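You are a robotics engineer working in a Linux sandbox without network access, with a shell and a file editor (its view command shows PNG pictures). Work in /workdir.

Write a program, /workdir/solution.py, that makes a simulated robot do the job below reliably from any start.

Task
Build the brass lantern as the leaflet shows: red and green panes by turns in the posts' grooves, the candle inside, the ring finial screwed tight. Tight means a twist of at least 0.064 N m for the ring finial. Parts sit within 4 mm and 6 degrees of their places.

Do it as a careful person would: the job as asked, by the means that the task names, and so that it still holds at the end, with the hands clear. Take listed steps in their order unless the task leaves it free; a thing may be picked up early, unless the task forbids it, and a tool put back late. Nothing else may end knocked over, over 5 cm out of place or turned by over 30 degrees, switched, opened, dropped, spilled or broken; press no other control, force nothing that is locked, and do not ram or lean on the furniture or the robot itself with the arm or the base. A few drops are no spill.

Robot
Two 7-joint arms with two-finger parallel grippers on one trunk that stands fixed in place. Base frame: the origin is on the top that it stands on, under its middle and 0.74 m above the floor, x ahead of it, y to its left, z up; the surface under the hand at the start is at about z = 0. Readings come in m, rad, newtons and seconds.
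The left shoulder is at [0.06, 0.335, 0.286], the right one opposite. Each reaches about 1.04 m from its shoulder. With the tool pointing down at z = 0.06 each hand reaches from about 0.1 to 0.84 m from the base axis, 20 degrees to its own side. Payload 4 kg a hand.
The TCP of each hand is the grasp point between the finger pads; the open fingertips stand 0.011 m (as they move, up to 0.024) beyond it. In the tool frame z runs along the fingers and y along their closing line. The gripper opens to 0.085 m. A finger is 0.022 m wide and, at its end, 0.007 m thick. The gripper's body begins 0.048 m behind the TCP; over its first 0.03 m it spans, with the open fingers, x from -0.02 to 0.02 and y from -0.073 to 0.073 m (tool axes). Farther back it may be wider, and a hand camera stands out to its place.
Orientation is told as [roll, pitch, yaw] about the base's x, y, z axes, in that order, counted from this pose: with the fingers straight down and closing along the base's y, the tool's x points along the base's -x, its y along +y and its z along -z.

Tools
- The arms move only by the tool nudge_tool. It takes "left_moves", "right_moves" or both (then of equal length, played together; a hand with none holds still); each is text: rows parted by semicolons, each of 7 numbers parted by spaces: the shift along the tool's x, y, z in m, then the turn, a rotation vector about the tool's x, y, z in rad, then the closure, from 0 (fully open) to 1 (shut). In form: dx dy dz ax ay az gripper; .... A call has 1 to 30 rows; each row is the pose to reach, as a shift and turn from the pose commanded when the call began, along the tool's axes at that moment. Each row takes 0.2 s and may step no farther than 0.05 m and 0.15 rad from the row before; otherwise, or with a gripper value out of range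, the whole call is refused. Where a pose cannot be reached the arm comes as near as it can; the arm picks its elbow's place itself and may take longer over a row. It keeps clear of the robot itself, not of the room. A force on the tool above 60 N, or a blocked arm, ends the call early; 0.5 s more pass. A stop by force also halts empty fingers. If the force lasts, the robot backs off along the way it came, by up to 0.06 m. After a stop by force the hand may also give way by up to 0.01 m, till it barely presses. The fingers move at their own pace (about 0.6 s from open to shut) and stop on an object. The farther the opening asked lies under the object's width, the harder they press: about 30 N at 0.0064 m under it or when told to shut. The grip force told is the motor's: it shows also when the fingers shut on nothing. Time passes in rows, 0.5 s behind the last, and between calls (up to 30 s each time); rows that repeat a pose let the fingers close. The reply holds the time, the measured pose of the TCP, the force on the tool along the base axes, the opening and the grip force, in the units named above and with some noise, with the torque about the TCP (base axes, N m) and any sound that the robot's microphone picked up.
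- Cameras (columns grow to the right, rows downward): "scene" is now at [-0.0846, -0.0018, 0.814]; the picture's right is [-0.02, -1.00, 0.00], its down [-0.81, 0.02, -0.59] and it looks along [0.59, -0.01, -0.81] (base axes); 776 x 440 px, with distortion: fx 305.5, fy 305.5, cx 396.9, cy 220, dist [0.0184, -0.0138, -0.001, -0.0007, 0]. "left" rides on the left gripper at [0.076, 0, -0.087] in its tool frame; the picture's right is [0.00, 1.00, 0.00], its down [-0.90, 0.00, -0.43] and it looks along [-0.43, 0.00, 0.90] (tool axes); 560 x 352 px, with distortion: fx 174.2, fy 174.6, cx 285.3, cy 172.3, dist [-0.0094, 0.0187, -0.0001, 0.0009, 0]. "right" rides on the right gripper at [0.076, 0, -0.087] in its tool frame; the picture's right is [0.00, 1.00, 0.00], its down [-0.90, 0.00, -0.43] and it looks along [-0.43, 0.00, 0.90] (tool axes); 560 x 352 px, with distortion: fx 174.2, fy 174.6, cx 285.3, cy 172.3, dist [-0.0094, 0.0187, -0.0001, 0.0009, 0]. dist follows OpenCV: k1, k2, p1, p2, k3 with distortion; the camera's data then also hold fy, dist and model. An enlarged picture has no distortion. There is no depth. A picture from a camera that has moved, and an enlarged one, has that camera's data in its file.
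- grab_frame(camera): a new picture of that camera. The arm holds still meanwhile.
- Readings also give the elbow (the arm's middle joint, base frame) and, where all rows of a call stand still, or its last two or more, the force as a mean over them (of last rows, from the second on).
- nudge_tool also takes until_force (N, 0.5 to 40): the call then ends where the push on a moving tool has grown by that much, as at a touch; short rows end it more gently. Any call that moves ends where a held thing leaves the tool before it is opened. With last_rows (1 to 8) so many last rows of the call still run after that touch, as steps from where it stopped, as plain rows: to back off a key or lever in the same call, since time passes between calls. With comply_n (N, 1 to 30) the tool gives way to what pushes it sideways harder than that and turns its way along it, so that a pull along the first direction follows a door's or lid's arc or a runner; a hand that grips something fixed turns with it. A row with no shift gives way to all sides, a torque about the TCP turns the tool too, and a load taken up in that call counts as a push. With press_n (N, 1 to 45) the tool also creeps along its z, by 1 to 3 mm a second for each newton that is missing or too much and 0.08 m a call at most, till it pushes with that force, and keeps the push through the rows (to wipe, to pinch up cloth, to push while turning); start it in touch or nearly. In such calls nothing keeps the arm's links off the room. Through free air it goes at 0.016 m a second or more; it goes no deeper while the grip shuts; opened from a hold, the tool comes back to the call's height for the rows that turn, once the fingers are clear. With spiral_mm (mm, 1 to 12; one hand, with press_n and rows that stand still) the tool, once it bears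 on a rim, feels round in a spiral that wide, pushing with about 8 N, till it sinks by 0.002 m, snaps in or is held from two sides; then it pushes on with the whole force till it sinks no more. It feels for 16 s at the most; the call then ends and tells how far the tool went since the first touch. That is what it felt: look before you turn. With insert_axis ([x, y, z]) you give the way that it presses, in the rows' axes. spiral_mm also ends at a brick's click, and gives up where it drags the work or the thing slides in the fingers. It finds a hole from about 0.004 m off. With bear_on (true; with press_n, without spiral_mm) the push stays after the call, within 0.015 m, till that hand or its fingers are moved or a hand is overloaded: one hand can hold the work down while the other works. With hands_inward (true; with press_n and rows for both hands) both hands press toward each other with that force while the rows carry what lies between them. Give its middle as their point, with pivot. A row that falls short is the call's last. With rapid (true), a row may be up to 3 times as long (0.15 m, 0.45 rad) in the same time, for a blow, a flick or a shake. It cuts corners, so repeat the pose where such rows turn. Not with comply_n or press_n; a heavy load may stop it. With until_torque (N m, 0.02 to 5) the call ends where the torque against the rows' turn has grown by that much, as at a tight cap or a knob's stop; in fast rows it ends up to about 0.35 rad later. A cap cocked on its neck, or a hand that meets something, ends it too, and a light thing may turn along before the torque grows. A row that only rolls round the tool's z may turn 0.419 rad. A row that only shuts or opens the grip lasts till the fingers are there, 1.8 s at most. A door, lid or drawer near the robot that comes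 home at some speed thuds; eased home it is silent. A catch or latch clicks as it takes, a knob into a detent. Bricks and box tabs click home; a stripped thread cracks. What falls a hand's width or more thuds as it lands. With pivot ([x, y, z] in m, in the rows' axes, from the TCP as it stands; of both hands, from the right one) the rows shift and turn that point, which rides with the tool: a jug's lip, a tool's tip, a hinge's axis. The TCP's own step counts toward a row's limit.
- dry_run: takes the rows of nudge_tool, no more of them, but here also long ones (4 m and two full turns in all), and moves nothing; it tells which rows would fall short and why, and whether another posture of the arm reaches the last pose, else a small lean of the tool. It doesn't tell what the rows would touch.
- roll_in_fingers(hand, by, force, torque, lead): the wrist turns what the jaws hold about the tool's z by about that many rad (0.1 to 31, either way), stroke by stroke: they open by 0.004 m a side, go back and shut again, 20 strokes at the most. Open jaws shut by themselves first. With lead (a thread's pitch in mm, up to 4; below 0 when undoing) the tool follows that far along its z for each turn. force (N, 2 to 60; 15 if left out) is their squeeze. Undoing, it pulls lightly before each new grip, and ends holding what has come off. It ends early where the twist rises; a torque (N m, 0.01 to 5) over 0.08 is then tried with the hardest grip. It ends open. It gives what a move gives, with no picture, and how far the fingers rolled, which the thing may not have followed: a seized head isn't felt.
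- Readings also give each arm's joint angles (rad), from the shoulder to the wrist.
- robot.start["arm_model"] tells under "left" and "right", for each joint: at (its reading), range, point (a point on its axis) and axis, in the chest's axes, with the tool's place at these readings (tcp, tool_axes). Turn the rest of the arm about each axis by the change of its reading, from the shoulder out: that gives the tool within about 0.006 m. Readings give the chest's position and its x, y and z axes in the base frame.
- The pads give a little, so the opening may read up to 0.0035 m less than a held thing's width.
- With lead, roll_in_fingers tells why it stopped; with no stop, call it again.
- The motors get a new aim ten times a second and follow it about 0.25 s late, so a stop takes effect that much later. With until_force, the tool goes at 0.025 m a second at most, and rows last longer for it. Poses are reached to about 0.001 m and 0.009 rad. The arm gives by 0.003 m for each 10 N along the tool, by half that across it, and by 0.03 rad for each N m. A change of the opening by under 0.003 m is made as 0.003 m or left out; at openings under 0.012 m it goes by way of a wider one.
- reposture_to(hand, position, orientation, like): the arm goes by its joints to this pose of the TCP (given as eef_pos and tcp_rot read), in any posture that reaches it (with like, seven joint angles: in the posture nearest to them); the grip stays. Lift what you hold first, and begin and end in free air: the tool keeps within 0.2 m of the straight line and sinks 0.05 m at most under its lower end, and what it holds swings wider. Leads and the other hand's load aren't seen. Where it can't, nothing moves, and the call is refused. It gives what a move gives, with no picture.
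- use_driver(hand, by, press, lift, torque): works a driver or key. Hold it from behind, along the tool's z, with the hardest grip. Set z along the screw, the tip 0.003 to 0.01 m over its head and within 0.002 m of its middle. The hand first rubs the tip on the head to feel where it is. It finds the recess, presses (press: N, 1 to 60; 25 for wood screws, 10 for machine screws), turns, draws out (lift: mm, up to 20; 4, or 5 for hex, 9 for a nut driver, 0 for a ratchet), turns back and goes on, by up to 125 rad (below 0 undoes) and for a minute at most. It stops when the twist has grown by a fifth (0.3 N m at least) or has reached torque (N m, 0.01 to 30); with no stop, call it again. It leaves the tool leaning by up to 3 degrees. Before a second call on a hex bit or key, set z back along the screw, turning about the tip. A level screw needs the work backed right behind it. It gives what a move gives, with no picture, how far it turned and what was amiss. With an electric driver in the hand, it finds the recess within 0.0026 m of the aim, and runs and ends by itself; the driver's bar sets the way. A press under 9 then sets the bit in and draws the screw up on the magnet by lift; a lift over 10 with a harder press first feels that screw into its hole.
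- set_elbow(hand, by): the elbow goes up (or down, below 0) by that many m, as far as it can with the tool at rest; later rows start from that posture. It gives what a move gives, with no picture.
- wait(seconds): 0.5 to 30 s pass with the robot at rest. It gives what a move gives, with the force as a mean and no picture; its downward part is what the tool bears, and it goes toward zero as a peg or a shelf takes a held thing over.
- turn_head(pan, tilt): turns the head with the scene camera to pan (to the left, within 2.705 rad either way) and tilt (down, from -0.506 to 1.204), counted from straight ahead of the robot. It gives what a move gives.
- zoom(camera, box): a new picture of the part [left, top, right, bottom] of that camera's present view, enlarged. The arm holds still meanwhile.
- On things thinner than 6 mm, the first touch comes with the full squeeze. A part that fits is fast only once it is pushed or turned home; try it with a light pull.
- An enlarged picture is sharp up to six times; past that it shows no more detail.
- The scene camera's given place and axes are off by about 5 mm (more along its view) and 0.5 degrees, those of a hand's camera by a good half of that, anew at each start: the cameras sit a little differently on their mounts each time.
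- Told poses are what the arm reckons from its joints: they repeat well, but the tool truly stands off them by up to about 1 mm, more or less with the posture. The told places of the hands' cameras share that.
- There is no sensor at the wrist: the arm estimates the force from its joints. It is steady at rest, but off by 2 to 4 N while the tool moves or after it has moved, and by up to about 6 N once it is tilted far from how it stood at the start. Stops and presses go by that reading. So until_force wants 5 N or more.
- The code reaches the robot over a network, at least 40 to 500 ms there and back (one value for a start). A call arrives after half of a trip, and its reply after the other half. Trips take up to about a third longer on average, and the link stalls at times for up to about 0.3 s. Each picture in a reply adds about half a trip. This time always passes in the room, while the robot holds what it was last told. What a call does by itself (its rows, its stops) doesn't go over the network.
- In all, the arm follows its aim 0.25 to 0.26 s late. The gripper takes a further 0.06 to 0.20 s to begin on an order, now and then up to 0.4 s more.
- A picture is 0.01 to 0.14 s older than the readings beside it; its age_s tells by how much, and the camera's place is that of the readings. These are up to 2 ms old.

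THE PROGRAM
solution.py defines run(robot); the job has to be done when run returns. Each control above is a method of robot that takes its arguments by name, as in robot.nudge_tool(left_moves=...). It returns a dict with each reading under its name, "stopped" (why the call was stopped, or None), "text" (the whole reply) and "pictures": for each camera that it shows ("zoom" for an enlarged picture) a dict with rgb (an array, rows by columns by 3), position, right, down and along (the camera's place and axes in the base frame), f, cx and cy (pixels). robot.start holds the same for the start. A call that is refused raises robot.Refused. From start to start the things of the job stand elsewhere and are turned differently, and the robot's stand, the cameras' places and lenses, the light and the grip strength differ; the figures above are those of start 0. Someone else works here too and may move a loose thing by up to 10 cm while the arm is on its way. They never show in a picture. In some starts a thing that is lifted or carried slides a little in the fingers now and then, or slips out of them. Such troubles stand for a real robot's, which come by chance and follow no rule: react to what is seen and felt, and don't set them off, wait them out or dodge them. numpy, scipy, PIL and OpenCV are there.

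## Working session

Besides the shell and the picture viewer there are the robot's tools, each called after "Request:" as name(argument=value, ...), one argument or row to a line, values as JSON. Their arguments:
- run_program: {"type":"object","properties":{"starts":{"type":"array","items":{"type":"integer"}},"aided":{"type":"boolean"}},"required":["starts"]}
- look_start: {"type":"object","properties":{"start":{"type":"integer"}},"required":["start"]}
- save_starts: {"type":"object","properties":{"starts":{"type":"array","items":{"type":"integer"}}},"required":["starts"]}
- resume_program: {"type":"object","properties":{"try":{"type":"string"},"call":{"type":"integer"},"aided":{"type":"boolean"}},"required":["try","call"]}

Start 0 reads:
clock: 0.0
left_eef_pos: [0.4319, 0.1594, 0.254]
left_tcp_rot: [0.002, -0.002, 0.0]
left_ft_force: [0.2, 0.0, 0.1]
left_ft_torque: [0.0, 0.02, 0.01]
left_grip_width: 0.0852
left_grip_force: 0.0
left_joint angles: [-0.075, 0.374, -0.695, 1.672, 0.257, 1.189, 2.459]
left_elbow: [0.2091, 0.348, 0.6789]
right_eef_pos: [0.4608, -0.2874, 0.2903]
right_tcp_rot: [-0.002, -0.002, 0.001]
right_ft_force: [0.0, 0.0, 0.2]
right_ft_torque: [0.0, -0.03, 0.0]
right_grip_width: 0.0852
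right_grip_force: 0.1
right_joint angles: [-0.744, 0.67, -1.489, 1.602, 0.674, 1.496, 2.361]
right_elbow: [0.241, -0.5119, 0.619]
chest position: [-0.0, 0.0001, 0.2858]
chest axes: [[1.0, 0.0004, 0.0], [-0.0004, 1.0, 0.0], [0.0, 0.0, 1.0]]
head pan, tilt: [-0.024, 0.941]
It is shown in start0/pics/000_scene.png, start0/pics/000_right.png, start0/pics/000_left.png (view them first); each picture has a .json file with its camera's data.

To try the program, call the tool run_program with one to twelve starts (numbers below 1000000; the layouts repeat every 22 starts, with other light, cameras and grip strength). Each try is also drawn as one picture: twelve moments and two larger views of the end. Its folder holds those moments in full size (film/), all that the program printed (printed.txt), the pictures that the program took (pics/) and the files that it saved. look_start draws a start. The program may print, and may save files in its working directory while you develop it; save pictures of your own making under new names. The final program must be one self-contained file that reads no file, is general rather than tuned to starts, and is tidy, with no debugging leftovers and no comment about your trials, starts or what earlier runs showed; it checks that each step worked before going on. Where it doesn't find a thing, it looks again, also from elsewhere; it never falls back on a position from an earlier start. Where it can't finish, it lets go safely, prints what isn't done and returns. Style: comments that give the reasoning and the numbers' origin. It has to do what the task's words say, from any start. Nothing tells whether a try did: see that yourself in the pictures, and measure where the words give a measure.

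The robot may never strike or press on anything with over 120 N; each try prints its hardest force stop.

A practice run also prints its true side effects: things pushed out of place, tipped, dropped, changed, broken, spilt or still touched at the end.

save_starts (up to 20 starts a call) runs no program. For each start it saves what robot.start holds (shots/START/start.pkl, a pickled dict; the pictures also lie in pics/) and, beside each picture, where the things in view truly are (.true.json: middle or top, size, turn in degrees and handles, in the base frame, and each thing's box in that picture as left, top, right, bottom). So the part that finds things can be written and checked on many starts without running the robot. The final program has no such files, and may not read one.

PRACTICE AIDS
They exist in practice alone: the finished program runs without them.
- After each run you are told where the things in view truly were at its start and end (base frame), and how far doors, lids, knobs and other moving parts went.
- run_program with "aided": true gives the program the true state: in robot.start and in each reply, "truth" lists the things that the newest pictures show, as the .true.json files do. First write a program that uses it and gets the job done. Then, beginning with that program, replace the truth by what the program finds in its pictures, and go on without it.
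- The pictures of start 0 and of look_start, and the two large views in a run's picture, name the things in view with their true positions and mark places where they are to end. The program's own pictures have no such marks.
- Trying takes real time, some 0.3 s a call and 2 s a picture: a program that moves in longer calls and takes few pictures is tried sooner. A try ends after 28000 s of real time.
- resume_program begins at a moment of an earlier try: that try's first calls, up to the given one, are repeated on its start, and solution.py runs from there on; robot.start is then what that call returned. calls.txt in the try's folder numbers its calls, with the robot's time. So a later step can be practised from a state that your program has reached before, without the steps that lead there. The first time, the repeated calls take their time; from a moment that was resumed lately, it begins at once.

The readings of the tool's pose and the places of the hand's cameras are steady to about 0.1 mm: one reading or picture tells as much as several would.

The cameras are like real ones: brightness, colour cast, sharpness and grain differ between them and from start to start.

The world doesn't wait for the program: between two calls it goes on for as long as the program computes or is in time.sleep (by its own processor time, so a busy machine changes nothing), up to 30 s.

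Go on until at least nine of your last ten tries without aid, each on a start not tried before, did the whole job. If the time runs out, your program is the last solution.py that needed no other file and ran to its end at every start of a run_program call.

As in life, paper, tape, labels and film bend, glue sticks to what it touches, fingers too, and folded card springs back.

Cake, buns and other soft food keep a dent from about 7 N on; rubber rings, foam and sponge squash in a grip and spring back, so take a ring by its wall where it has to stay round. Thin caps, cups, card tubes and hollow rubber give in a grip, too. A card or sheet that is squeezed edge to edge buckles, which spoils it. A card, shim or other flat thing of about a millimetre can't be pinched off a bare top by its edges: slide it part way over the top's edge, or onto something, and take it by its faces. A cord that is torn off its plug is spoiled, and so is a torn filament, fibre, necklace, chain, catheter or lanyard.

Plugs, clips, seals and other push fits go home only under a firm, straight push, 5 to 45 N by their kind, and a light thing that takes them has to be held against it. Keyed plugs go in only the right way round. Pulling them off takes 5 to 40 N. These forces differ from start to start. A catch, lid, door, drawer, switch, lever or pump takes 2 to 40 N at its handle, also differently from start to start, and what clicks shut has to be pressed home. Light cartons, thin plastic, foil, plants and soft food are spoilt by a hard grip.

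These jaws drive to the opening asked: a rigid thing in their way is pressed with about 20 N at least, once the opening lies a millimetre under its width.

```bash
cd /workdir; ls -laR . | head -50; cat start0/pics/*.json; nproc; free -g; python3 -c "import cv2, scipy, numpy; print(cv2.__version__, scipy.__version__, numpy.__version__)"; pip list 2>/dev/null
```

```text
.:
total 16
drwxr-xr-x  4 agent agent 4096 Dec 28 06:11 .
drwxr-xr-x 22 root  root  4096 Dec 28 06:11 ..
drwxr-xr-x  2 agent agent 4096 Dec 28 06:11 pics
drwxr-xr-x  3 agent agent 4096 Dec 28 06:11 start0

./pics:
total 8
drwxr-xr-x 2 agent agent 4096 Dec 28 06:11 .
drwxr-xr-x 4 agent agent 4096 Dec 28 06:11 ..

./start0:
total 12
drwxr-xr-x 3 agent agent 4096 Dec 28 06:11 .
drwxr-xr-x 4 agent agent 4096 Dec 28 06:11 ..
drwxr-xr-x 2 agent agent 4096 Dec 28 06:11 pics

./start0/pics:
total 1124
drwxr-xr-x 2 agent agent   4096 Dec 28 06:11 .
drwxr-xr-x 3 agent agent   4096 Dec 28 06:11 ..
-rw-r--r-- 1 agent agent    271 Jan  1  1970 000_left.json
-rw-r--r-- 1 agent agent 284942 Jan  1  1970 000_left.png
-rw-r--r-- 1 agent agent    276 Jan  1  1970 000_right.json
-rw-r--r-- 1 agent agent 329611 Jan  1  1970 000_right.png
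-rw-r--r-- 1 agent agent    277 Jan  1  1970 000_scene.json
-rw-r--r-- 1 agent agent 510729 Jan  1  1970 000_scene.png
{"position": [0.3569, 0.159, 0.3415], "right": [0.0027, 1.0, 0.0018], "down": [0.9019, -0.0032, 0.432], "along": [0.432, 0.0005, -0.9019], "f": 174.2, "cx": 285.3, "cy": 172.3, "fy": 174.6, "dist": [-0.0094, 0.0187, -0.0001, 0.0009, 0], "model": "radial", "age_s": 0.032}{"position": [0.3834, -0.2874, 0.3774], "right": [-0.0002, 1.0, -0.0017], "down": [0.9019, 0.0009, 0.4319], "along": [0.4319, -0.0015, -0.9019], "f": 174.2, "cx": 285.3, "cy": 172.3, "fy": 174.6, "dist": [-0.0094, 0.0187, -0.0001, 0.0009, 0], "model": "radial", "age_s": 0.03}{"position": [-0.0846, -0.0018, 0.814], "right": [-0.0237, -0.9997, 0.0], "down": [-0.8075, 0.0191, -0.5896], "along": [0.5894, -0.014, -0.8077], "f": 305.5, "cx": 396.9, "cy": 220.0, "fy": 305.5, "dist": [0.0184, -0.0138, -0.001, -0.0007, 0], "model": "radial", "age_s": 0.05}2
               total        used        free      shared  buff/cache   available
Mem:               3           0           3           0           0           3
Swap:              0           0           0
4.12.0 1.16.1 2.3.5
```

View /workdir/start0/pics/000_scene.png

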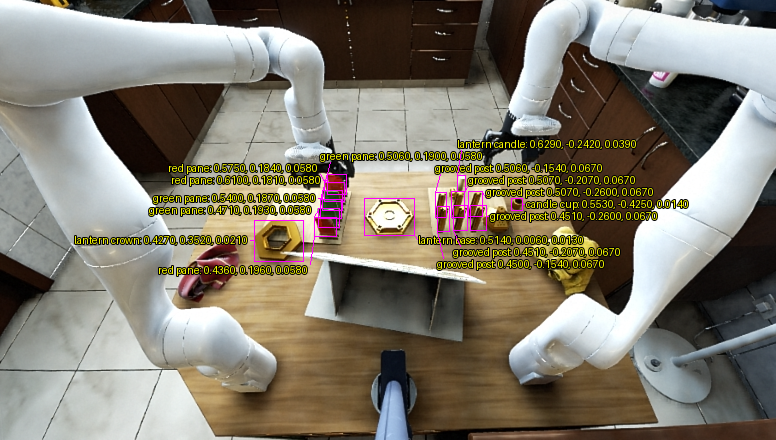

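View /workdir/start0/pics/000_right.png

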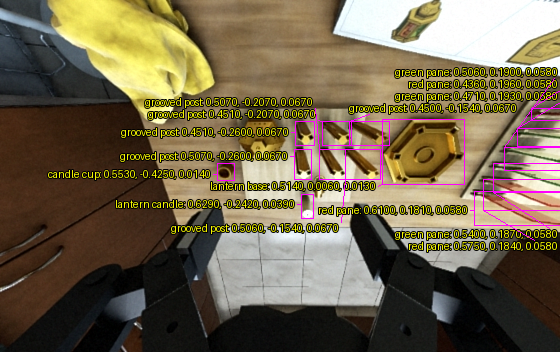

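View /workdir/start0/pics/000_left.png

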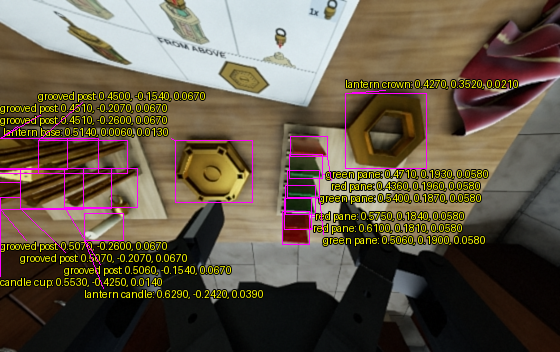

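Request:
save_starts(
  starts=[0,1,2,3,4,5,6,7,8,9,10,11,12,13,14,15,16,17,18,19],
)

```text
shots/0: start.pkl, pics/000_scene.true.json, pics/000_right.true.json, pics/000_left.true.json
shots/1: start.pkl, pics/000_scene.true.json, pics/000_right.true.json, pics/000_left.true.json
shots/2: start.pkl, pics/000_scene.true.json, pics/000_right.true.json, pics/000_left.true.json
shots/3: start.pkl, pics/000_scene.true.json, pics/000_right.true.json, pics/000_left.true.json
shots/4: start.pkl, pics/000_scene.true.json, pics/000_right.true.json, pics/000_left.true.json
shots/5: start.pkl, pics/000_scene.true.json, pics/000_right.true.json, pics/000_left.true.json
shots/6: start.pkl, pics/000_scene.true.json, pics/000_right.true.json, pics/000_left.true.json
shots/7: start.pkl, pics/000_scene.true.json, pics/000_right.true.json, pics/000_left.true.json
shots/8: start.pkl, pics/000_scene.true.json, pics/000_right.true.json, pics/000_left.true.json
shots/9: start.pkl, pics/000_scene.true.json, pics/000_right.true.json, pics/000_left.true.json
shots/10: start.pkl, pics/000_scene.true.json, pics/000_right.true.json, pics/000_left.true.json
shots/11: start.pkl, pics/000_scene.true.json, pics/000_right.true.json, pics/000_left.true.json
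shots/12: start.pkl, pics/000_scene.true.json, pics/000_right.true.json, pics/000_left.true.json
shots/13: start.pkl, pics/000_scene.true.json, pics/000_right.true.json, pics/000_left.true.json
shots/14: start.pkl, pics/000_scene.true.json, pics/000_right.true.json, pics/000_left.true.json
shots/15: start.pkl, pics/000_scene.true.json, pics/000_right.true.json, pics/000_left.true.json
shots/16: start.pkl, pics/000_scene.true.json, pics/000_right.true.json, pics/000_left.true.json
shots/17: start.pkl, pics/000_scene.true.json, pics/000_right.true.json, pics/000_left.true.json
shots/18: start.pkl, pics/000_scene.true.json, pics/000_right.true.json, pics/000_left.true.json
shots/19: start.pkl, pics/000_scene.true.json, pics/000_right.true.json, pics/000_left.true.json
```

Request:
look_start(
  start=1,
)

```text
clock: 0.0
left_eef_pos: [0.4389, 0.1379, 0.292]
left_tcp_rot: [0.0, 0.0, 0.002]
left_ft_force: [0.0, -0.4, -0.1]
left_ft_torque: [0.06, -0.03, -0.07]
left_grip_width: 0.0852
left_grip_force: 0.0
left_joint angles: [0.093, 0.344, -0.522, 1.541, 0.175, 1.304, 2.505]
left_elbow: [0.198, 0.323, 0.683]
right_eef_pos: [0.4477, -0.3081, 0.279]
right_tcp_rot: [0.0, -0.002, 0.002]
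right_ft_force: [0.0, 0.0, 0.0]
right_ft_torque: [-0.01, 0.0, 0.0]
right_grip_width: 0.0852
right_grip_force: 0.1
right_joint angles: [-0.833, 0.712, -1.567, 1.67, 0.714, 1.492, 2.34]
right_elbow: [0.2331, -0.5369, 0.6091]
chest position: [0.0001, -0.0001, 0.2858]
chest axes: [[1.0, 0.0004, 0.0], [-0.0004, 1.0, 0.0], [0.0, 0.0, 1.0]]
head pan, tilt: [0.211, 0.773]
pictures: runs/002_start1/pics/000_scene.png, runs/002_start1/pics/000_right.png, runs/002_start1/pics/000_left.png
```

```bash
cd /workdir; ls shots/0 shots/0/pics; cat shots/0/pics/000_scene.true.json; echo; python3 -c "
import pickle
d=pickle.load(open('shots/0/start.pkl','rb'))
for k,v in d.items():
    if k=='pictures':
        for c,p in v.items(): print(c,{a:(b if a!='rgb' else b.shape) for a,b in p.items()})
    else: print(k, repr(v))
"
```

```text
shots/0:
pics
start.pkl

shots/0/pics:
000_left.json
000_left.png
000_left.true.json
000_right.json
000_right.png
000_right.true.json
000_scene.json
000_scene.png
000_scene.true.json
{"time_s": 0.0, "things": [{"name": "lantern base", "centre": [0.514, 0.006, 0.013], "size": [0.164, 0.142, 0.026], "yaw": 30.0, "tilt": 0, "foot_top_z": [0.0, 0.026], "box": [364, 198, 414, 235]}, {"name": "grooved post", "centre": [0.451, -0.26, 0.067], "size": [0.016, 0.024, 0.117], "yaw": 0.0, "tilt": 0, "foot_top_z": [0.009, 0.126], "box": [470, 205, 486, 230]}, {"name": "grooved post", "centre": [0.451, -0.207, 0.067], "size": [0.016, 0.024, 0.117], "yaw": 0.0, "tilt": 0, "foot_top_z": [0.009, 0.126], "box": [453, 205, 467, 230]}, {"name": "grooved post", "centre": [0.45, -0.154, 0.067], "size": [0.016, 0.024, 0.117], "yaw": 0.0, "tilt": 0, "foot_top_z": [0.009, 0.126], "box": [437, 206, 449, 231]}, {"name": "grooved post", "centre": [0.507, -0.26, 0.067], "size": [0.016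, 0.024, 0.117], "yaw": 0.0, "tilt": 0, "foot_top_z": [0.009, 0.126], "box": [468, 191, 482, 216]}, {"name": "grooved post", "centre": [0.507, -0.207, 0.067], "size": [0.016, 0.024, 0.117], "yaw": 0.0, "tilt": 0, "foot_top_z": [0.009, 0.126], "box": [451, 191, 464, 217]}, {"name": "grooved post", "centre": [0.506, -0.154, 0.067], "size": [0.016, 0.024, 0.117], "yaw": 0.0, "tilt": 0, "foot_top_z": [0.009, 0.126], "box": [435, 192, 446, 217]}, {"name": "red pane", "centre": [0.61, 0.181, 0.058], "size": [0.05, 0.003, 0.1], "yaw": 85.0, "tilt": 0, "foot_top_z": [0.008, 0.108], "box": [327, 174, 346, 194]}, {"name": "green pane", "centre": [0.54, 0.187, 0.058], "size": [0.05, 0.003, 0.1], "yaw": 85.0, "tilt": 0, "foot_top_z": [0.008, 0.108], "box": [322, 190, 342, 210]}, {"name": "red pane", "centre": [0.575, 0.184, 0.058], "size": [0.05, 0.003, 0.1], "yaw": 85.0, "tilt": 0, "foot_top_z": [0.008, 0.108], "box": [324, 182, 344, 201]}, {"name": "green pane", "centre": [0.471, 0.193, 0.058], "size": [0.05, 0.003, 0.1], "yaw": 85.0, "tilt": 0, "foot_top_z": [0.008, 0.108], "box": [318, 208, 339, 227]}, {"name": "red pane", "centre": [0.436, 0.196, 0.058], "size": [0.05, 0.003, 0.1], "yaw": 85.0, "tilt": 0, "foot_top_z": [0.008, 0.108], "box": [314, 217, 336, 236]}, {"name": "green pane", "centre": [0.506, 0.19, 0.058], "size": [0.05, 0.003, 0.1], "yaw": 85.0, "tilt": 0, "foot_top_z": [0.008, 0.108], "box": [320, 199, 341, 218]}, {"name": "candle cup", "centre": [0.553, -0.425, 0.014], "size": [0.03, 0.03, 0.028], "yaw": 164.0, "tilt": 0, "foot_top_z": [0.0, 0.028], "box": [511, 198, 522, 210]}, {"name": "lantern candle", "centre": [0.629, -0.242, 0.039], "size": [0.021, 0.021, 0.062], "yaw": 143.0, "tilt": 0, "foot_top_z": [0.008, 0.07], "box": [457, 175, 465, 191]}, {"name": "lantern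 crown", "centre": [0.427, 0.352, 0.021], "size": [0.151, 0.131, 0.027], "yaw": -157.0, "tilt": 6, "foot_top_z": [-0.003, 0.045], "box": [254, 220, 303, 261]}]}
stopped None
text 'clock: 0.0\nleft_eef_pos: [0.4319, 0.1594, 0.254]\nleft_tcp_rot: [0.002, -0.002, 0.0]\nleft_ft_force: [0.2, 0.0, 0.1]\nleft_ft_torque: [0.0, 0.02, 0.01]\nleft_grip_width: 0.0852\nleft_grip_force: 0.0\nleft_joint angles: [-0.075, 0.374, -0.695, 1.672, 0.257, 1.189, 2.459]\nleft_elbow: [0.2091, 0.348, 0.6789]\nright_eef_pos: [0.4608, -0.2874, 0.2903]\nright_tcp_rot: [-0.002, -0.002, 0.001]\nright_ft_force: [0.0, 0.0, 0.2]\nright_ft_torque: [0.0, -0.03, 0.0]\nright_grip_width: 0.0852\nright_grip_force: 0.1\nright_joint angles: [-0.744, 0.67, -1.489, 1.602, 0.674, 1.496, 2.361]\nright_elbow: [0.241, -0.5119, 0.619]\nchest position: [-0.0, 0.0001, 0.2858]\nchest axes: [[1.0, 0.0004, 0.0], [-0.0004, 1.0, 0.0], [0.0, 0.0, 1.0]]\nhead pan, tilt: [-0.024, 0.941]'
clock 0.0
left_eef_pos [0.4319, 0.1594, 0.254]
left_tcp_rot [0.002, -0.002, 0.0]
left_ft_force [0.2, 0.0, 0.1]
left_ft_torque [0.0, 0.02, 0.01]
left_grip_width 0.0852
left_grip_force 0.0
left_joint angles [-0.075, 0.374, -0.695, 1.672, 0.257, 1.189, 2.459]
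left_elbow [0.2091, 0.348, 0.6789]
right_eef_pos [0.4608, -0.2874, 0.2903]
right_tcp_rot [-0.002, -0.002, 0.001]
right_ft_force [0.0, 0.0, 0.2]
right_ft_torque [0.0, -0.03, 0.0]
right_grip_width 0.0852
right_grip_force 0.1
right_joint angles [-0.744, 0.67, -1.489, 1.602, 0.674, 1.496, 2.361]
right_elbow [0.241, -0.5119, 0.619]
chest position [-0.0, 0.0001, 0.2858]
chest axes [[1.0, 0.0004, 0.0], [-0.0004, 1.0, 0.0], [0.0, 0.0, 1.0]]
head pan, tilt [-0.024, 0.941]
scene {'position': array([-0.0846, -0.0018,  0.814 ]), 'right': array([-0.0237, -0.9997,  0.    ]), 'down': array([-0.8075,  0.0191, -0.5896]), 'along': array([ 0.5894, -0.014 , -0.8077]), 'f': 305.5, 'cx': 396.9, 'cy': 220.0, 'fy': 305.5, 'dist': array([ 0.0184, -0.0138, -0.001 , -0.0007,  0.    ]), 'model': 'radial', 'age_s': 0.05, 'rgb': (440, 776, 3)}
right {'position': array([ 0.3834, -0.2874,  0.3774]), 'right': array([-2.0e-04,  1.0e+00, -1.7e-03]), 'down': array([9.019e-01, 9.000e-04, 4.319e-01]), 'along': array([ 0.4319, -0.0015, -0.9019]), 'f': 174.2, 'cx': 285.3, 'cy': 172.3, 'fy': 174.6, 'dist': array([-0.0094,  0.0187, -0.0001,  0.0009,  0.    ]), 'model': 'radial', 'age_s': 0.03, 'rgb': (352, 560, 3)}
left {'position': array([0.3569, 0.159 , 0.3415]), 'right': array([0.0027, 1.    , 0.0018]), 'down': array([ 0.9019, -0.0032,  0.432 ]), 'along': array([ 4.320e-01,  5.000e-04, -9.019e-01]), 'f': 174.2, 'cx': 285.3, 'cy': 172.3, 'fy': 174.6, 'dist': array([-0.0094,  0.0187, -0.0001,  0.0009,  0.    ]), 'model': 'radial', 'age_s': 0.032, 'rgb': (352, 560, 3)}
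arm_model {'left': {'at': [-0.07435, 0.37333, -0.69499, 1.6715, 0.25726, 1.18927, 2.45899], 'range': [[-3.05433, 3.05433], [-2.19911, 2.19911], [-3.05433, 3.05433], [0.03491, 2.53073], [-3.05433, 3.05433], [-2.04204, 2.04204], [-3.05433, 3.05433]], 'point': [[0.06, 0.33, -0.1283], [0.0596, 0.3354, 0.0], [0.1357, 0.3474, 0.1959], [0.2088, 0.348, 0.3933], [0.3555, 0.2208, 0.3172], [0.4317, 0.1587, 0.2777], [0.4318, 0.1589, 0.1103]], 'axis': [[0.0, 0.0, -1.0], [-0.0744, 0.9972, 0.0], [0.3638, 0.0271, 0.9311], [0.5375, 0.8102, -0.2336], [0.7203, -0.5852, -0.3723], [0.6314, 0.7755, 0.0026], [0.0017, 0.0019, -1.0]], 'slides': [False, False, False, False, False, False, False], 'tcp': [0.4321, 0.1591, -0.0318], 'tool_axes': [[-1.0, 0.0007, -0.0017], [0.0007, 1.0, 0.0019], [0.0017, 0.0019, -1.0]]}, 'right': {'at': [-0.74368, 0.67056, -1.48877, 1.60134, 0.67282, 1.4954, 2.36195], 'range': [[-3.05433, 3.05433], [-2.19911, 2.19911], [-3.05433, 3.05433], [0.03491, 2.53073], [-3.05433, 3.05433], [-2.04204, 2.04204], [-3.05433, 3.05433]], 'point': [[0.06, -0.33, -0.1283], [0.0564, -0.334, 0.0], [0.1483, -0.4272, 0.1649], [0.2412, -0.5119, 0.3336], [0.3854, -0.3617, 0.322], [0.4602, -0.2872, 0.314], [0.4605, -0.2873, 0.1466]], 'axis': [[0.0, 0.0, 1.0], [0.677, 0.7359, 0.0], [-0.4574, 0.4207, -0.7835], [-0.5191, 0.589, 0.6194], [-0.7077, -0.7025, 0.0749], [-0.7046, 0.7096, -0.0027], [-0.0022, 0.0015, 1.0]], 'slides': [False, False, False, False, False, False, False], 'tcp': [0.4608, -0.2876, 0.0045], 'tool_axes': [[-1.0, -0.0022, -0.0022], [-0.0022, 1.0, -0.0015], [0.0022, -0.0015, -1.0]]}}
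```

View /workdir/runs/002_start1/pics/000_scene.png

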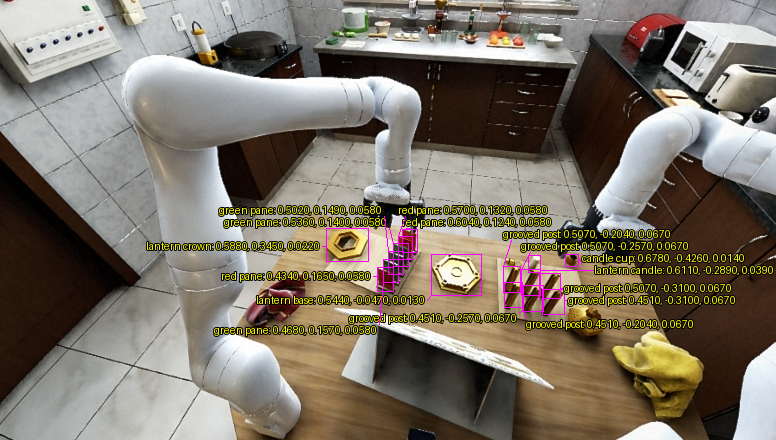

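```bash
cd /workdir; python3 -c "
import json,glob,pickle
for s in range(20):
    th={}
    for c in ['scene','left','right']:
        for t in json.load(open(f'shots/{s}/pics/000_{c}.true.json'))['things']:
            th[(t['name'],tuple(t['centre']))]=t
    d=pickle.load(open(f'shots/{s}/start.pkl','rb'))
    print('== start',s,d['left_eef_pos'],d['right_eef_pos'],d['head pan, tilt'])
    seen=set()
    for k,t in sorted(th.items()):
        if k[0] in('grooved post','green pane','red pane'):
            if k[0] in seen: continue
            seen.add(k[0])
        print('  ',t['name'],t['centre'],t['size'],t['yaw'],t['tilt'],t['foot_top_z'],{a:b for a,b in t.items() if a not in('name','centre','size','yaw','tilt','foot_top_z','box')})
" | head -150
```

```text
== start 0 [0.4319, 0.1594, 0.254] [0.4608, -0.2874, 0.2903] [-0.024, 0.941]
   candle cup [0.553, -0.425, 0.014] [0.03, 0.03, 0.028] 164.0 0 [0.0, 0.028] {}
   green pane [0.471, 0.193, 0.058] [0.05, 0.003, 0.1] 85.0 0 [0.008, 0.108] {}
   grooved post [0.45, -0.154, 0.067] [0.016, 0.024, 0.117] 0.0 0 [0.009, 0.126] {}
   lantern base [0.514, 0.006, 0.013] [0.164, 0.142, 0.026] 30.0 0 [0.0, 0.026] {}
   lantern candle [0.629, -0.242, 0.039] [0.021, 0.021, 0.062] 143.0 0 [0.008, 0.07] {}
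   lantern crown [0.427, 0.352, 0.021] [0.151, 0.131, 0.027] -157.0 6 [-0.003, 0.045] {}
   red pane [0.436, 0.196, 0.058] [0.05, 0.003, 0.1] 85.0 0 [0.008, 0.108] {}
== start 1 [0.4389, 0.1379, 0.292] [0.4477, -0.3081, 0.279] [0.211, 0.773]
   candle cup [0.678, -0.426, 0.014] [0.03, 0.03, 0.028] 152.0 0 [0.0, 0.028] {}
   green pane [0.468, 0.157, 0.058] [0.05, 0.003, 0.1] 76.0 0 [0.008, 0.108] {}
   grooved post [0.451, -0.31, 0.067] [0.016, 0.024, 0.117] 0.0 0 [0.009, 0.126] {}
   lantern base [0.544, -0.047, 0.013] [0.164, 0.142, 0.026] -153.0 0 [0.0, 0.026] {}
   lantern candle [0.611, -0.289, 0.039] [0.021, 0.021, 0.062] 56.0 0 [0.008, 0.07] {}
   lantern crown [0.588, 0.345, 0.022] [0.151, 0.131, 0.027] 177.0 0 [0.008, 0.035] {}
   red pane [0.434, 0.165, 0.058] [0.05, 0.003, 0.1] 76.0 0 [0.008, 0.108] {}
== start 2 [0.4446, 0.1152, 0.2554] [0.4708, -0.2716, 0.2538] [0.0, 0.927]
   candle cup [0.569, -0.401, 0.022] [0.03, 0.03, 0.028] -163.0 0 [0.008, 0.036] {}
   green pane [0.481, 0.205, 0.058] [0.05, 0.003, 0.1] 101.0 0 [0.008, 0.108] {}
   grooved post [0.447, -0.271, 0.067] [0.016, 0.024, 0.117] -2.0 0 [0.009, 0.126] {}
   lantern base [0.567, 0.034, 0.013] [0.164, 0.142, 0.026] -18.0 0 [0.0, 0.026] {}
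   lantern candle [0.616, -0.252, 0.039] [0.021, 0.021, 0.062] -1.0 0 [0.008, 0.07] {}
   lantern crown [0.436, 0.34, 0.022] [0.151, 0.131, 0.027] 130.0 0 [0.008, 0.035] {}
   red pane [0.447, 0.198, 0.058] [0.05, 0.003, 0.1] 101.0 0 [0.008, 0.108] {}
== start 3 [0.433, 0.1533, 0.2801] [0.4178, -0.1926, 0.3348] [0.049, 0.911]
   candle cup [0.677, -0.402, 0.014] [0.03, 0.03, 0.028] -135.0 0 [0.0, 0.028] {}
   green pane [0.48, 0.2, 0.058] [0.05, 0.003, 0.1] 91.0 0 [0.008, 0.108] {}
   grooved post [0.45, -0.26, 0.067] [0.016, 0.024, 0.117] 0.0 0 [0.009, 0.126] {}
   lantern base [0.453, -0.001, 0.013] [0.164, 0.142, 0.026] 2.0 0 [0.0, 0.026] {}
   lantern candle [0.626, -0.302, 0.039] [0.021, 0.021, 0.062] -27.0 0 [0.008, 0.07] {}
   lantern crown [0.591, 0.383, 0.021] [0.151, 0.131, 0.027] 43.0 6 [-0.001, 0.044] {}
   red pane [0.445, 0.2, 0.058] [0.05, 0.003, 0.1] 91.0 0 [0.008, 0.108] {}
== start 4 [0.4223, 0.1817, 0.2943] [0.414, -0.1999, 0.3368] [0.094, 0.913]
   candle cup [0.679, -0.307, 0.014] [0.03, 0.03, 0.028] 76.0 0 [0.0, 0.028] {}
   green pane [0.477, 0.24, 0.058] [0.05, 0.003, 0.1] 90.0 0 [0.008, 0.108] {}
   grooved post [0.45, -0.157, 0.067] [0.016, 0.024, 0.117] 0.0 0 [0.009, 0.126] {}
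   lantern base [0.502, 0.061, 0.013] [0.164, 0.142, 0.026] -71.0 0 [0.0, 0.026] {}
   lantern candle [0.604, -0.221, 0.039] [0.021, 0.021, 0.062] 37.0 0 [0.008, 0.07] {}
   lantern crown [0.57, 0.423, 0.022] [0.151, 0.131, 0.027] 41.0 0 [0.008, 0.035] {}
   red pane [0.442, 0.24, 0.058] [0.05, 0.003, 0.1] 90.0 0 [0.008, 0.108] {}
== start 5 [0.4358, 0.147, 0.3107] [0.46, -0.2899, 0.2685] [-0.082, 0.88]
   candle cup [0.651, -0.378, 0.019] [0.03, 0.03, 0.028] -81.0 23 [-0.001, 0.038] {}
   green pane [0.473, 0.145, 0.058] [0.05, 0.003, 0.1] 86.0 0 [0.008, 0.108] {}
   grooved post [0.451, -0.31, 0.067] [0.016, 0.024, 0.117] 0.0 0 [0.009, 0.126] {}
   lantern base [0.525, -0.027, 0.013] [0.164, 0.142, 0.026] 30.0 0 [0.0, 0.026] {}
   lantern candle [0.68, -0.299, 0.01] [0.021, 0.021, 0.062] 90.0 90 [-0.002, 0.023] {}
   lantern crown [0.45, 0.325, 0.02] [0.151, 0.131, 0.027] -172.0 5 [-0.002, 0.042] {}
   red pane [0.438, 0.147, 0.058] [0.05, 0.003, 0.1] 86.0 0 [0.008, 0.108] {}
== start 6 [0.4772, 0.2598, 0.3462] [0.436, -0.1462, 0.2848] [0.035, 0.892]
   candle cup [0.633, -0.28, 0.022] [0.03, 0.03, 0.028] -152.0 0 [0.008, 0.036] {}
   green pane [0.473, 0.241, 0.058] [0.05, 0.003, 0.1] 88.0 0 [0.008, 0.108] {}
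   grooved post [0.45, -0.157, 0.067] [0.016, 0.024, 0.117] 0.0 0 [0.009, 0.126] {}
   lantern base [0.576, 0.072, 0.013] [0.164, 0.142, 0.026] -168.0 0 [0.0, 0.026] {}
   lantern candle [0.572, -0.202, 0.039] [0.021, 0.021, 0.062] -143.0 0 [0.008, 0.07] {}
   lantern crown [0.627, 0.391, 0.022] [0.151, 0.131, 0.027] -140.0 0 [0.008, 0.035] {}
   red pane [0.438, 0.242, 0.058] [0.05, 0.003, 0.1] 88.0 0 [0.008, 0.108] {}
== start 7 [0.4214, 0.1835, 0.3394] [0.4848, -0.2448, 0.279] [-0.171, 0.838]
   candle cup [0.506, -0.424, 0.014] [0.03, 0.03, 0.028] 150.0 0 [0.0, 0.028] {}
   green pane [0.477, 0.19, 0.058] [0.05, 0.003, 0.1] 90.0 0 [0.008, 0.108] {}
   grooved post [0.45, -0.154, 0.067] [0.016, 0.024, 0.117] 0.0 0 [0.009, 0.126] {}
   lantern base [0.48, 0.001, 0.013] [0.164, 0.142, 0.026] -142.0 0 [0.0, 0.026] {}
   lantern candle [0.652, -0.289, 0.031] [0.021, 0.021, 0.062] 1.0 0 [0.0, 0.062] {}
   lantern crown [0.603, 0.32, 0.022] [0.151, 0.131, 0.027] -97.0 0 [0.008, 0.035] {}
   red pane [0.442, 0.19, 0.058] [0.05, 0.003, 0.1] 90.0 0 [0.008, 0.108] {}
== start 8 [0.4316, 0.1566, 0.2737] [0.4991, -0.2159, 0.2854] [-0.19, 0.932]
   candle cup [0.687, -0.357, 0.014] [0.03, 0.03, 0.028] 28.0 0 [0.0, 0.028] {}
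   green pane [0.48, 0.246, 0.058] [0.05, 0.003, 0.1] 89.0 0 [0.008, 0.108] {}
   grooved post [0.45, -0.157, 0.067] [0.016, 0.024, 0.117] 0.0 0 [0.009, 0.126] {}
   lantern base [0.572, 0.063, 0.013] [0.164, 0.142, 0.026] 117.0 0 [0.0, 0.026] {}
   lantern candle [0.595, -0.23, 0.039] [0.021, 0.021, 0.062] 90.0 0 [0.008, 0.07] {}
   lantern crown [0.585, 0.426, 0.022] [0.151, 0.131, 0.027] 151.0 0 [0.008, 0.035] {}
   red pane [0.445, 0.246, 0.058] [0.05, 0.003, 0.1] 89.0 0 [0.008, 0.108] {}
== start 9 [0.4266, 0.1704, 0.2985] [0.4818, -0.2525, 0.2948] [0.084, 0.969]
   candle cup [0.533, -0.423, 0.014] [0.03, 0.03, 0.028] -172.0 0 [0.0, 0.028] {}
   green pane [0.427, 0.235, 0.058] [0.05, 0.003, 0.1] 91.0 0 [0.008, 0.108] {}
   grooved post [0.4, -0.154, 0.067] [0.016, 0.024, 0.117] 0.0 0 [0.009, 0.126] {}
   lantern base [0.424, -0.001, 0.013] [0.164, 0.142, 0.026] 31.0 0 [0.0, 0.026] {}
   lantern candle [0.52, -0.237, 0.039] [0.021, 0.021, 0.062] -168.0 0 [0.008, 0.07] {}
   lantern crown [0.547, 0.401, 0.022] [0.151, 0.131, 0.027] -72.0 0 [0.008, 0.035] {}
   red pane [0.392, 0.235, 0.058] [0.05, 0.003, 0.1] 91.0 0 [0.008, 0.108] {}
== start 10 [0.4625, 0.2852, 0.2529] [0.499, -0.3356, 0.2533] [-0.131, 0.878]
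   candle cup [0.67, -0.269, 0.014] [0.03, 0.03, 0.028] 26.0 0 [0.0, 0.028] {}
   green pane [0.469, 0.289, 0.058] [0.05, 0.003, 0.1] 92.0 0 [0.008, 0.108] {}
   grooved post [0.45, -0.16, 0.067] [0.016, 0.024, 0.117] 0.0 0 [0.009, 0.126] {}
   lantern base [0.505, 0.116, 0.013] [0.164, 0.142, 0.026] -103.0 0 [0.0, 0.026] {}
   lantern candle [0.564, -0.209, 0.039] [0.021, 0.021, 0.062] 19.0 0 [0.008, 0.07] {}
   lantern crown [0.638, 0.403, 0.021] [0.151, 0.131, 0.027] -1.0 5 [0.0, 0.041] {}
   red pane [0.434, 0.288, 0.058] [0.05, 0.003, 0.1] 92.0 0 [0.008, 0.108] {}
== start 11 [0.4454, 0.1119, 0.2417] [0.4837, -0.248, 0.2466] [0.014, 0.934]
   candle cup [0.427, -0.426, 0.014] [0.03, 0.03, 0.028] -40.0 0 [0.0, 0.028] {}
   green pane [0.429, 0.214, 0.058] [0.05, 0.003, 0.1] 88.0 0 [0.008, 0.108] {}
   grooved post [0.4, -0.154, 0.067] [0.016, 0.024, 0.117] 0.0 0 [0.009, 0.126] {}
   lantern base [0.478, 0.017, 0.013] [0.164, 0.142, 0.026] 124.0 0 [0.0, 0.026] {}
   lantern candle [0.518, -0.265, 0.039] [0.021, 0.021, 0.062] 148.0 0 [0.008, 0.07] {}
   lantern crown [0.529, 0.399, 0.022] [0.151, 0.131, 0.027] -53.0 0 [0.008, 0.035] {}
   red pane [0.394, 0.215, 0.058] [0.05, 0.003, 0.1] 88.0 0 [0.008, 0.108] {}
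== start 12 [0.4235, 0.1794, 0.3256] [0.477, -0.2602, 0.3418] [0.058, 0.97]
   candle cup [0.574, -0.425, 0.014] [0.03, 0.03, 0.028] -177.0 0 [0.0, 0.028] {}
   green pane [0.424, 0.187, 0.058] [0.05, 0.003, 0.1] 92.0 0 [0.008, 0.108] {}
   grooved post [0.4, -0.154, 0.067] [0.016, 0.024, 0.117] 0.0 0 [0.009, 0.126] {}
   lantern base [0.483, 0.014, 0.013] [0.164, 0.142, 0.026] -137.0 0 [0.0, 0.026] {}
   lantern candle [0.545, -0.28, 0.039] [0.021, 0.021, 0.062] 90.0 0 [0.008, 0.07] {}
   lantern crown [0.469, 0.402, 0.022] [0.151, 0.131, 0.027] -91.0 0 [0.008, 0.035] {}
   red pane [0.389, 0.186, 0.058] [0.05, 0.003, 0.1] 92.0 0 [0.008, 0.108] {}
== start 13 [0.4271, 0.1712, 0.267] [0.4656, -0.281, 0.3454] [-0.051, 0.937]
   candle cup [0.549, -0.389, 0.022] [0.03, 0.03, 0.028] -139.0 0 [0.008, 0.036] {}
   green pane [0.48, 0.233, 0.058] [0.05, 0.003, 0.1] 87.0 0 [0.008, 0.108] {}
   grooved post [0.449, -0.274, 0.067] [0.016, 0.024, 0.117] 0.0 0 [0.009, 0.126] {}
   lantern base [0.566, 0.012, 0.013] [0.164, 0.142, 0.026] 147.0 0 [0.0, 0.026] {}
   lantern candle [0.564, -0.289, 0.039] [0.021, 0.021, 0.062] -31.0 0 [0.008, 0.07] {}
   lantern crown [0.495, 0.359, 0.022] [0.151, 0.131, 0.027] -21.0 0 [0.008, 0.035] {}
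   red pane [0.445, 0.235, 0.058] [0.05, 0.003, 0.1] 87.0 0 [0.008, 0.108] {}
== start 14 [0.4379, 0.1403, 0.3048] [0.4061, -0.2158, 0.3508] [-0.044, 0.941]
   candle cup [0.661, -0.388, 0.014] [0.03, 0.03, 0.028] -14.0 0 [0.0, 0.028] {}
   green pane [0.477, 0.19, 0.058] [0.05, 0.003, 0.1] 90.0 0 [0.008, 0.108] {}
   grooved post [0.45, -0.154, 0.067] [0.016, 0.024, 0.117] 0.0 0 [0.009, 0.126] {}
   lantern base [0.578, 0.02, 0.013] [0.164, 0.142, 0.026] -43.0 0 [0.0, 0.026] {}
   lantern candle [0.618, -0.281, 0.039] [0.021, 0.021, 0.062] 161.0 0 [0.008, 0.07] {}
   lantern crown [0.455, 0.353, 0.022] [0.151, 0.131, 0.027] -145.0 0 [0.008, 0.035] {}
   red pane [0.442, 0.19, 0.058] [0.05, 0.003, 0.1] 90.0 0 [0.008, 0.108] {}
== start 15 [0.408, 0.2123, 0.3375] [0.5224, -0.2498, 0.2707] [0.14, 0.99]
   candle cup [0.673, -0.369, 0.014] [0.03, 0.03, 0.028] -17.0 0 [0.0, 0.028] {}
   green pane [0.471, 0.261, 0.058] [0.05, 0.003, 0.1] 85.0 0 [0.008, 0.108] {}
   grooved post [0.45, -0.21, 0.067] [0.016, 0.024, 0.117] 0.0 0 [0.009, 0.126] {}
   lantern base [0.477, 0.052, 0.013] [0.164, 0.142, 0.026] 89.0 0 [0.0, 0.026] {}
   lantern candle [0.653, -0.238, 0.031] [0.021, 0.021, 0.062] -151.0 0 [0.0, 0.062] {}
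   lantern crown [0.554, 0.404, 0.022] [0.151, 0.131, 0.027] 112.0 0 [0.008, 0.035] {}
   red pane [0.437, 0.264, 0.058] [0.05, 0.003, 0.1] 85.0 0 [0.008, 0.108] {}
== start 16 [0.4507, 0.0895, 0.2446] [0.4095, -0.2094, 0.342] [-0.086, 0.918]
   candle cup [0.57, -0.478, 0.014] [0.03, 0.03, 0.028] 168.0 0 [0.0, 0.028] {}
   green pane [0.469, 0.164, 0.058] [0.05, 0.003, 0.1] 85.0 0 [0.008, 0.108] {}
   grooved post [0.45, -0.31, 0.067] [0.016, 0.024, 0.117] 0.0 0 [0.009, 0.126] {}
   lantern base [0.457, -0.03, 0.013] [0.164, 0.142, 0.026] -87.0 0 [0.0, 0.026] {}
   lantern candle [0.632, -0.34, 0.039] [0.021, 0.021, 0.062] -30.0 0 [0.008, 0.07] {}
   lantern crown [0.555, 0.319, 0.022] [0.151, 0.131, 0.027] 76.0 0 [0.008, 0.035] {}
   red pane [0.434, 0.167, 0.058] [0.05, 0.003, 0.1] 85.0 0 [0.008, 0.108] {}
== start 17 [0.454, 0.074, 0.3514] [0.3633, -0.2824, 0.3404] [0.037, 0.944]
   candle cup [0.438, -0.505, 0.018] [0.03, 0.03, 0.028] -49.0 18 [-0.002, 0.038] {}
   green pane [0.474, 0.104, 0.058] [0.05, 0.003, 0.1] 86.0 0 [0.008, 0.108] {}
   grooved post [0.45, -0.36, 0.067] [0.016, 0.024, 0.117] 0.0 0 [0.009, 0.126] {}
   lantern base [0.49, -0.096, 0.013] [0.164, 0.142, 0.026] -122.0 0 [0.0, 0.026] {}
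   lantern candle [0.621, -0.39, 0.039] [0.021, 0.021, 0.062] 111.0 0 [0.008, 0.07] {}
   lantern crown [0.553, 0.323, 0.021] [0.151, 0.131, 0.027] 69.0 6 [-0.002, 0.045] {}
   red pane [0.439, 0.107, 0.058] [0.05, 0.003, 0.1] 86.0 0 [0.008, 0.108] {}
== start 18 [0.4487, 0.1003, 0.2649] [0.4591, -0.2915, 0.2982] [-0.25, 0.738]
   candle cup [0.68, -0.378, 0.014] [0.03, 0.03, 0.028] -150.0 0 [0.0, 0.028] {}
   green pane [0.472, 0.192, 0.058] [0.05, 0.003, 0.1] 87.0 0 [0.008, 0.108] {}
   grooved post [0.45, -0.154, 0.067] [0.016, 0.024, 0.117] 0.0 0 [0.009, 0.126] {}
   lantern base [0.558, 0.011, 0.013] [0.164, 0.142, 0.026] -68.0 0 [0.0, 0.026] {}
   lantern candle [0.678, -0.29, 0.011] [0.021, 0.021, 0.062] 90.0 90 [-0.004, 0.025] {}
```

```bash
cd /workdir; mkdir -p view; python3 -c "
import cv2,numpy as np
ims=[cv2.imread(f'shots/{s}/pics/000_scene.png') for s in range(20)]
for k in range(0,20,6):
    L=ims[k:k+6]
    while len(L)<6: L.append(np.zeros_like(L[0]))
    cv2.imwrite(f'view/sc{k}.png',np.vstack([np.hstack(L[i:i+2]) for i in (0,2,4)]))
"
```

```text
(no output)
```

View /workdir/view/sc0.png

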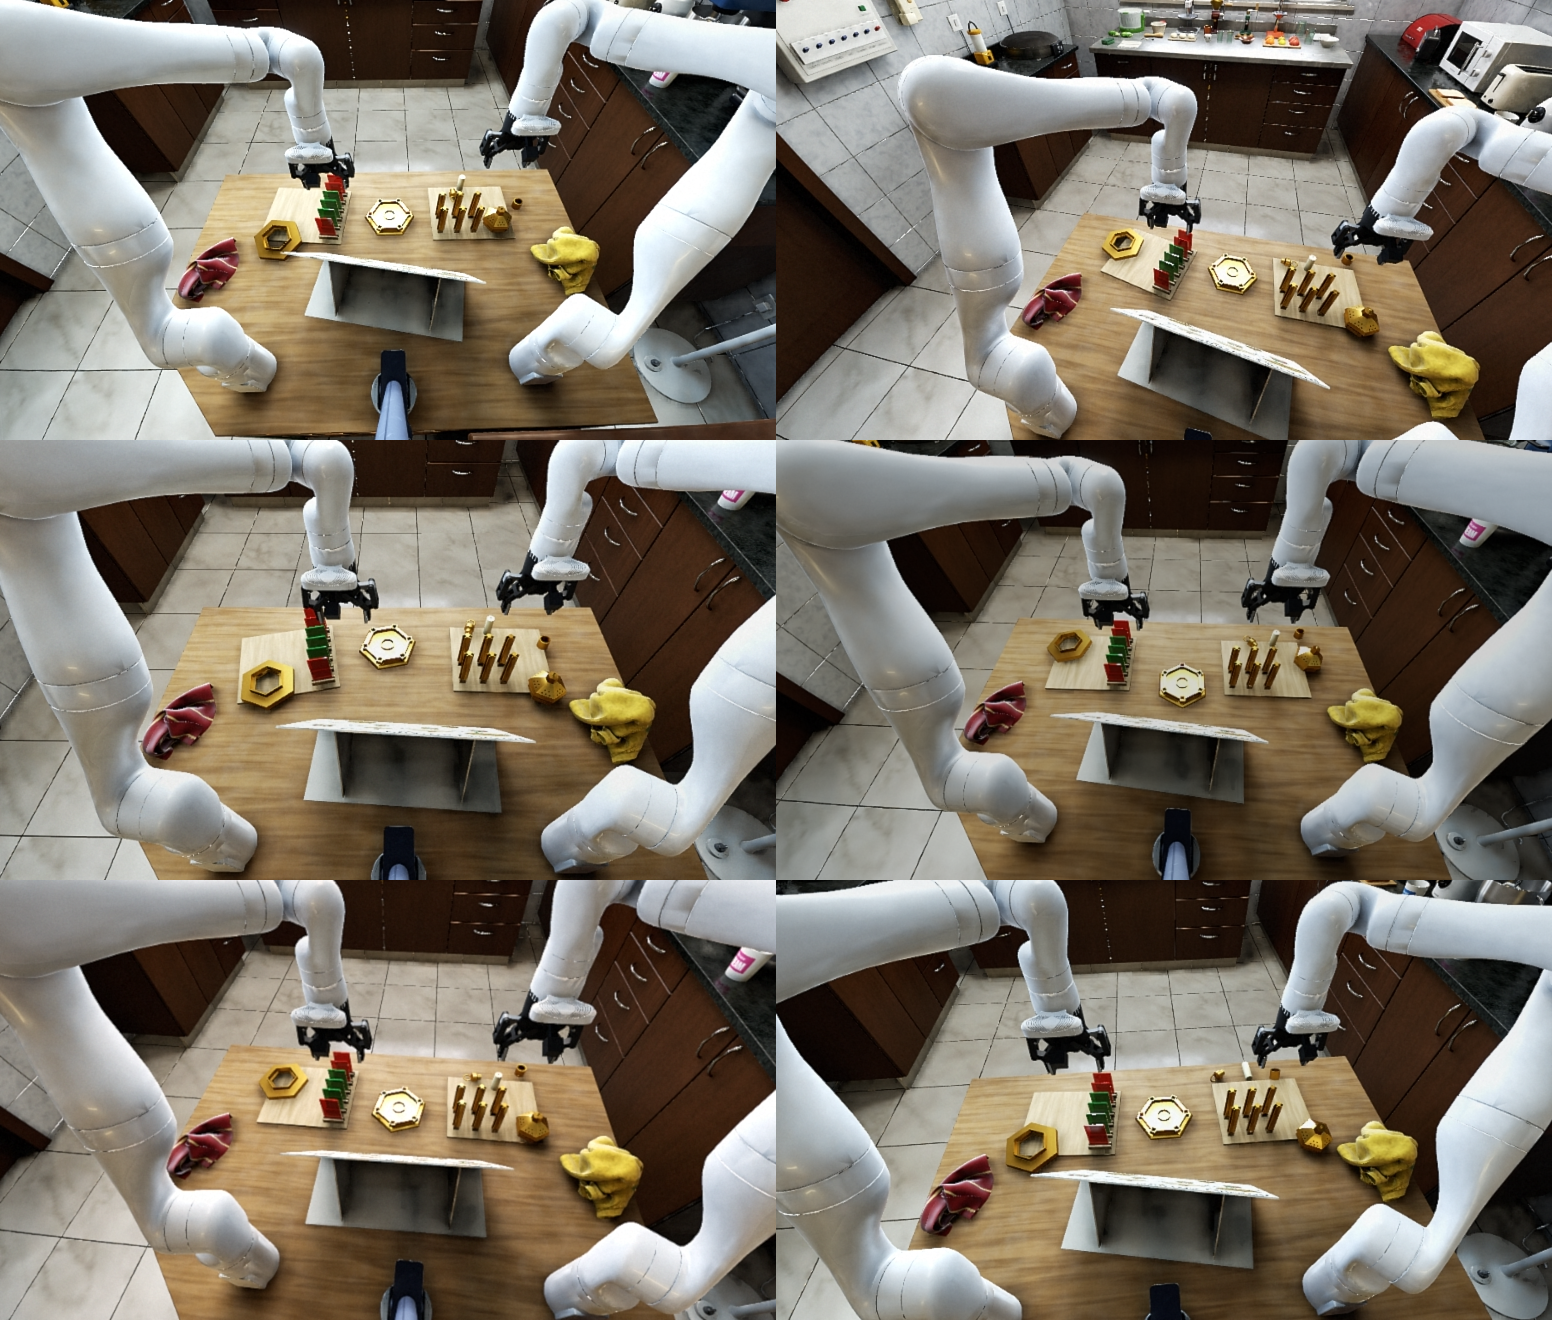

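```bash
cd /workdir; mkdir -p dev; cat > dev/lib0.py <<'EOF'
import numpy as np, cv2, time, pickle
from scipy.spatial.transform import Rotation as Rot
R0=np.diag([-1.,1.,-1.])
def rpy(r,p,y): return Rot.from_euler('xyz',[r,p,y]).as_matrix()@R0
class Arm:
    def __init__(s,robot,name):
        s.robot=robot; s.name=name; s.read(robot.start); s.sync(); s.grip=1-min(s.width,0.085)/0.085
    def read(s,r):
        n=s.name; s.pos=np.array(r[n+'_eef_pos']); s.rot=rpy(*r[n+'_tcp_rot']); s.width=r[n+'_grip_width']; s.force=np.array(r[n+'_ft_force']); s.q=np.array(r[n+'_joint angles'])
    def sync(s): s.p=s.pos.copy(); s.R=s.rot.copy()
    def go(s,p=None,R=None,grip=None,step=0.04,turn=0.14,hold=0,**kw):
        p=s.p if p is None else np.array(p,float); R=s.R if R is None else R
        g=s.grip if grip is None else grip
        d=s.R.T@(p-s.p); w=Rot.from_matrix(s.R.T@R).as_rotvec()
        n=max(1,int(np.ceil(max(np.linalg.norm(d)/step,np.linalg.norm(w)/turn))))
        rows=[list(d*k/n)+list(w*k/n)+[g] for k in range(1,n+1)]
        rows+= [rows[-1]]*hold
        txt=';'.join(' '.join('%.5f'%v for v in r) for r in rows)
        r=s.robot.nudge_tool(**{s.name+'_moves':txt},**kw)
        s.read(r); s.grip=g
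        if r['stopped']: print('stopped',r['stopped']); s.sync()
        else: s.p=p; s.R=R
        return r
EOF
cat dev/lib0.py > solution.py; cat >> solution.py <<'EOF'
def run(robot):
    L=Arm(robot,'left'); Rr=Arm(robot,'right')
    print([a for a in dir(robot) if not a.startswith('_')])
    t=time.time()
    r=L.go([0.42,0.05,0.30],rpy(0,0.75,0))
    print(r['text'], list(r.keys()), list(r['pictures'].keys()), time.time()-t)
    r=L.go([0.45,0.0,0.27],rpy(0,1.1,0))
    print(r['text'])
    r=robot.zoom(camera='left',box=[100,0,460,226]); print(r['text']); print({k:(v if k!='rgb' else v.shape) for k,v in r['pictures']['zoom'].items()})
    r=robot.zoom(camera='left',box=[180,20,300,140]); print(r['text']); print({k:(v if k!='rgb' else v.shape) for k,v in r['pictures']['zoom'].items()})
    r=L.go([0.42,0.25,0.30],rpy(0,0.,0))
    r=Rr.go([0.50,-0.30,0.22],rpy(0,0.,0))
    r=robot.zoom(camera='right',box=[160,60,400,220]); print(r['text'])
    r=robot.zoom(camera='scene',box=[420,160,540,250]); print(r['text'])
    print(time.time()-t)
EOF
```

```text
(no output)
```

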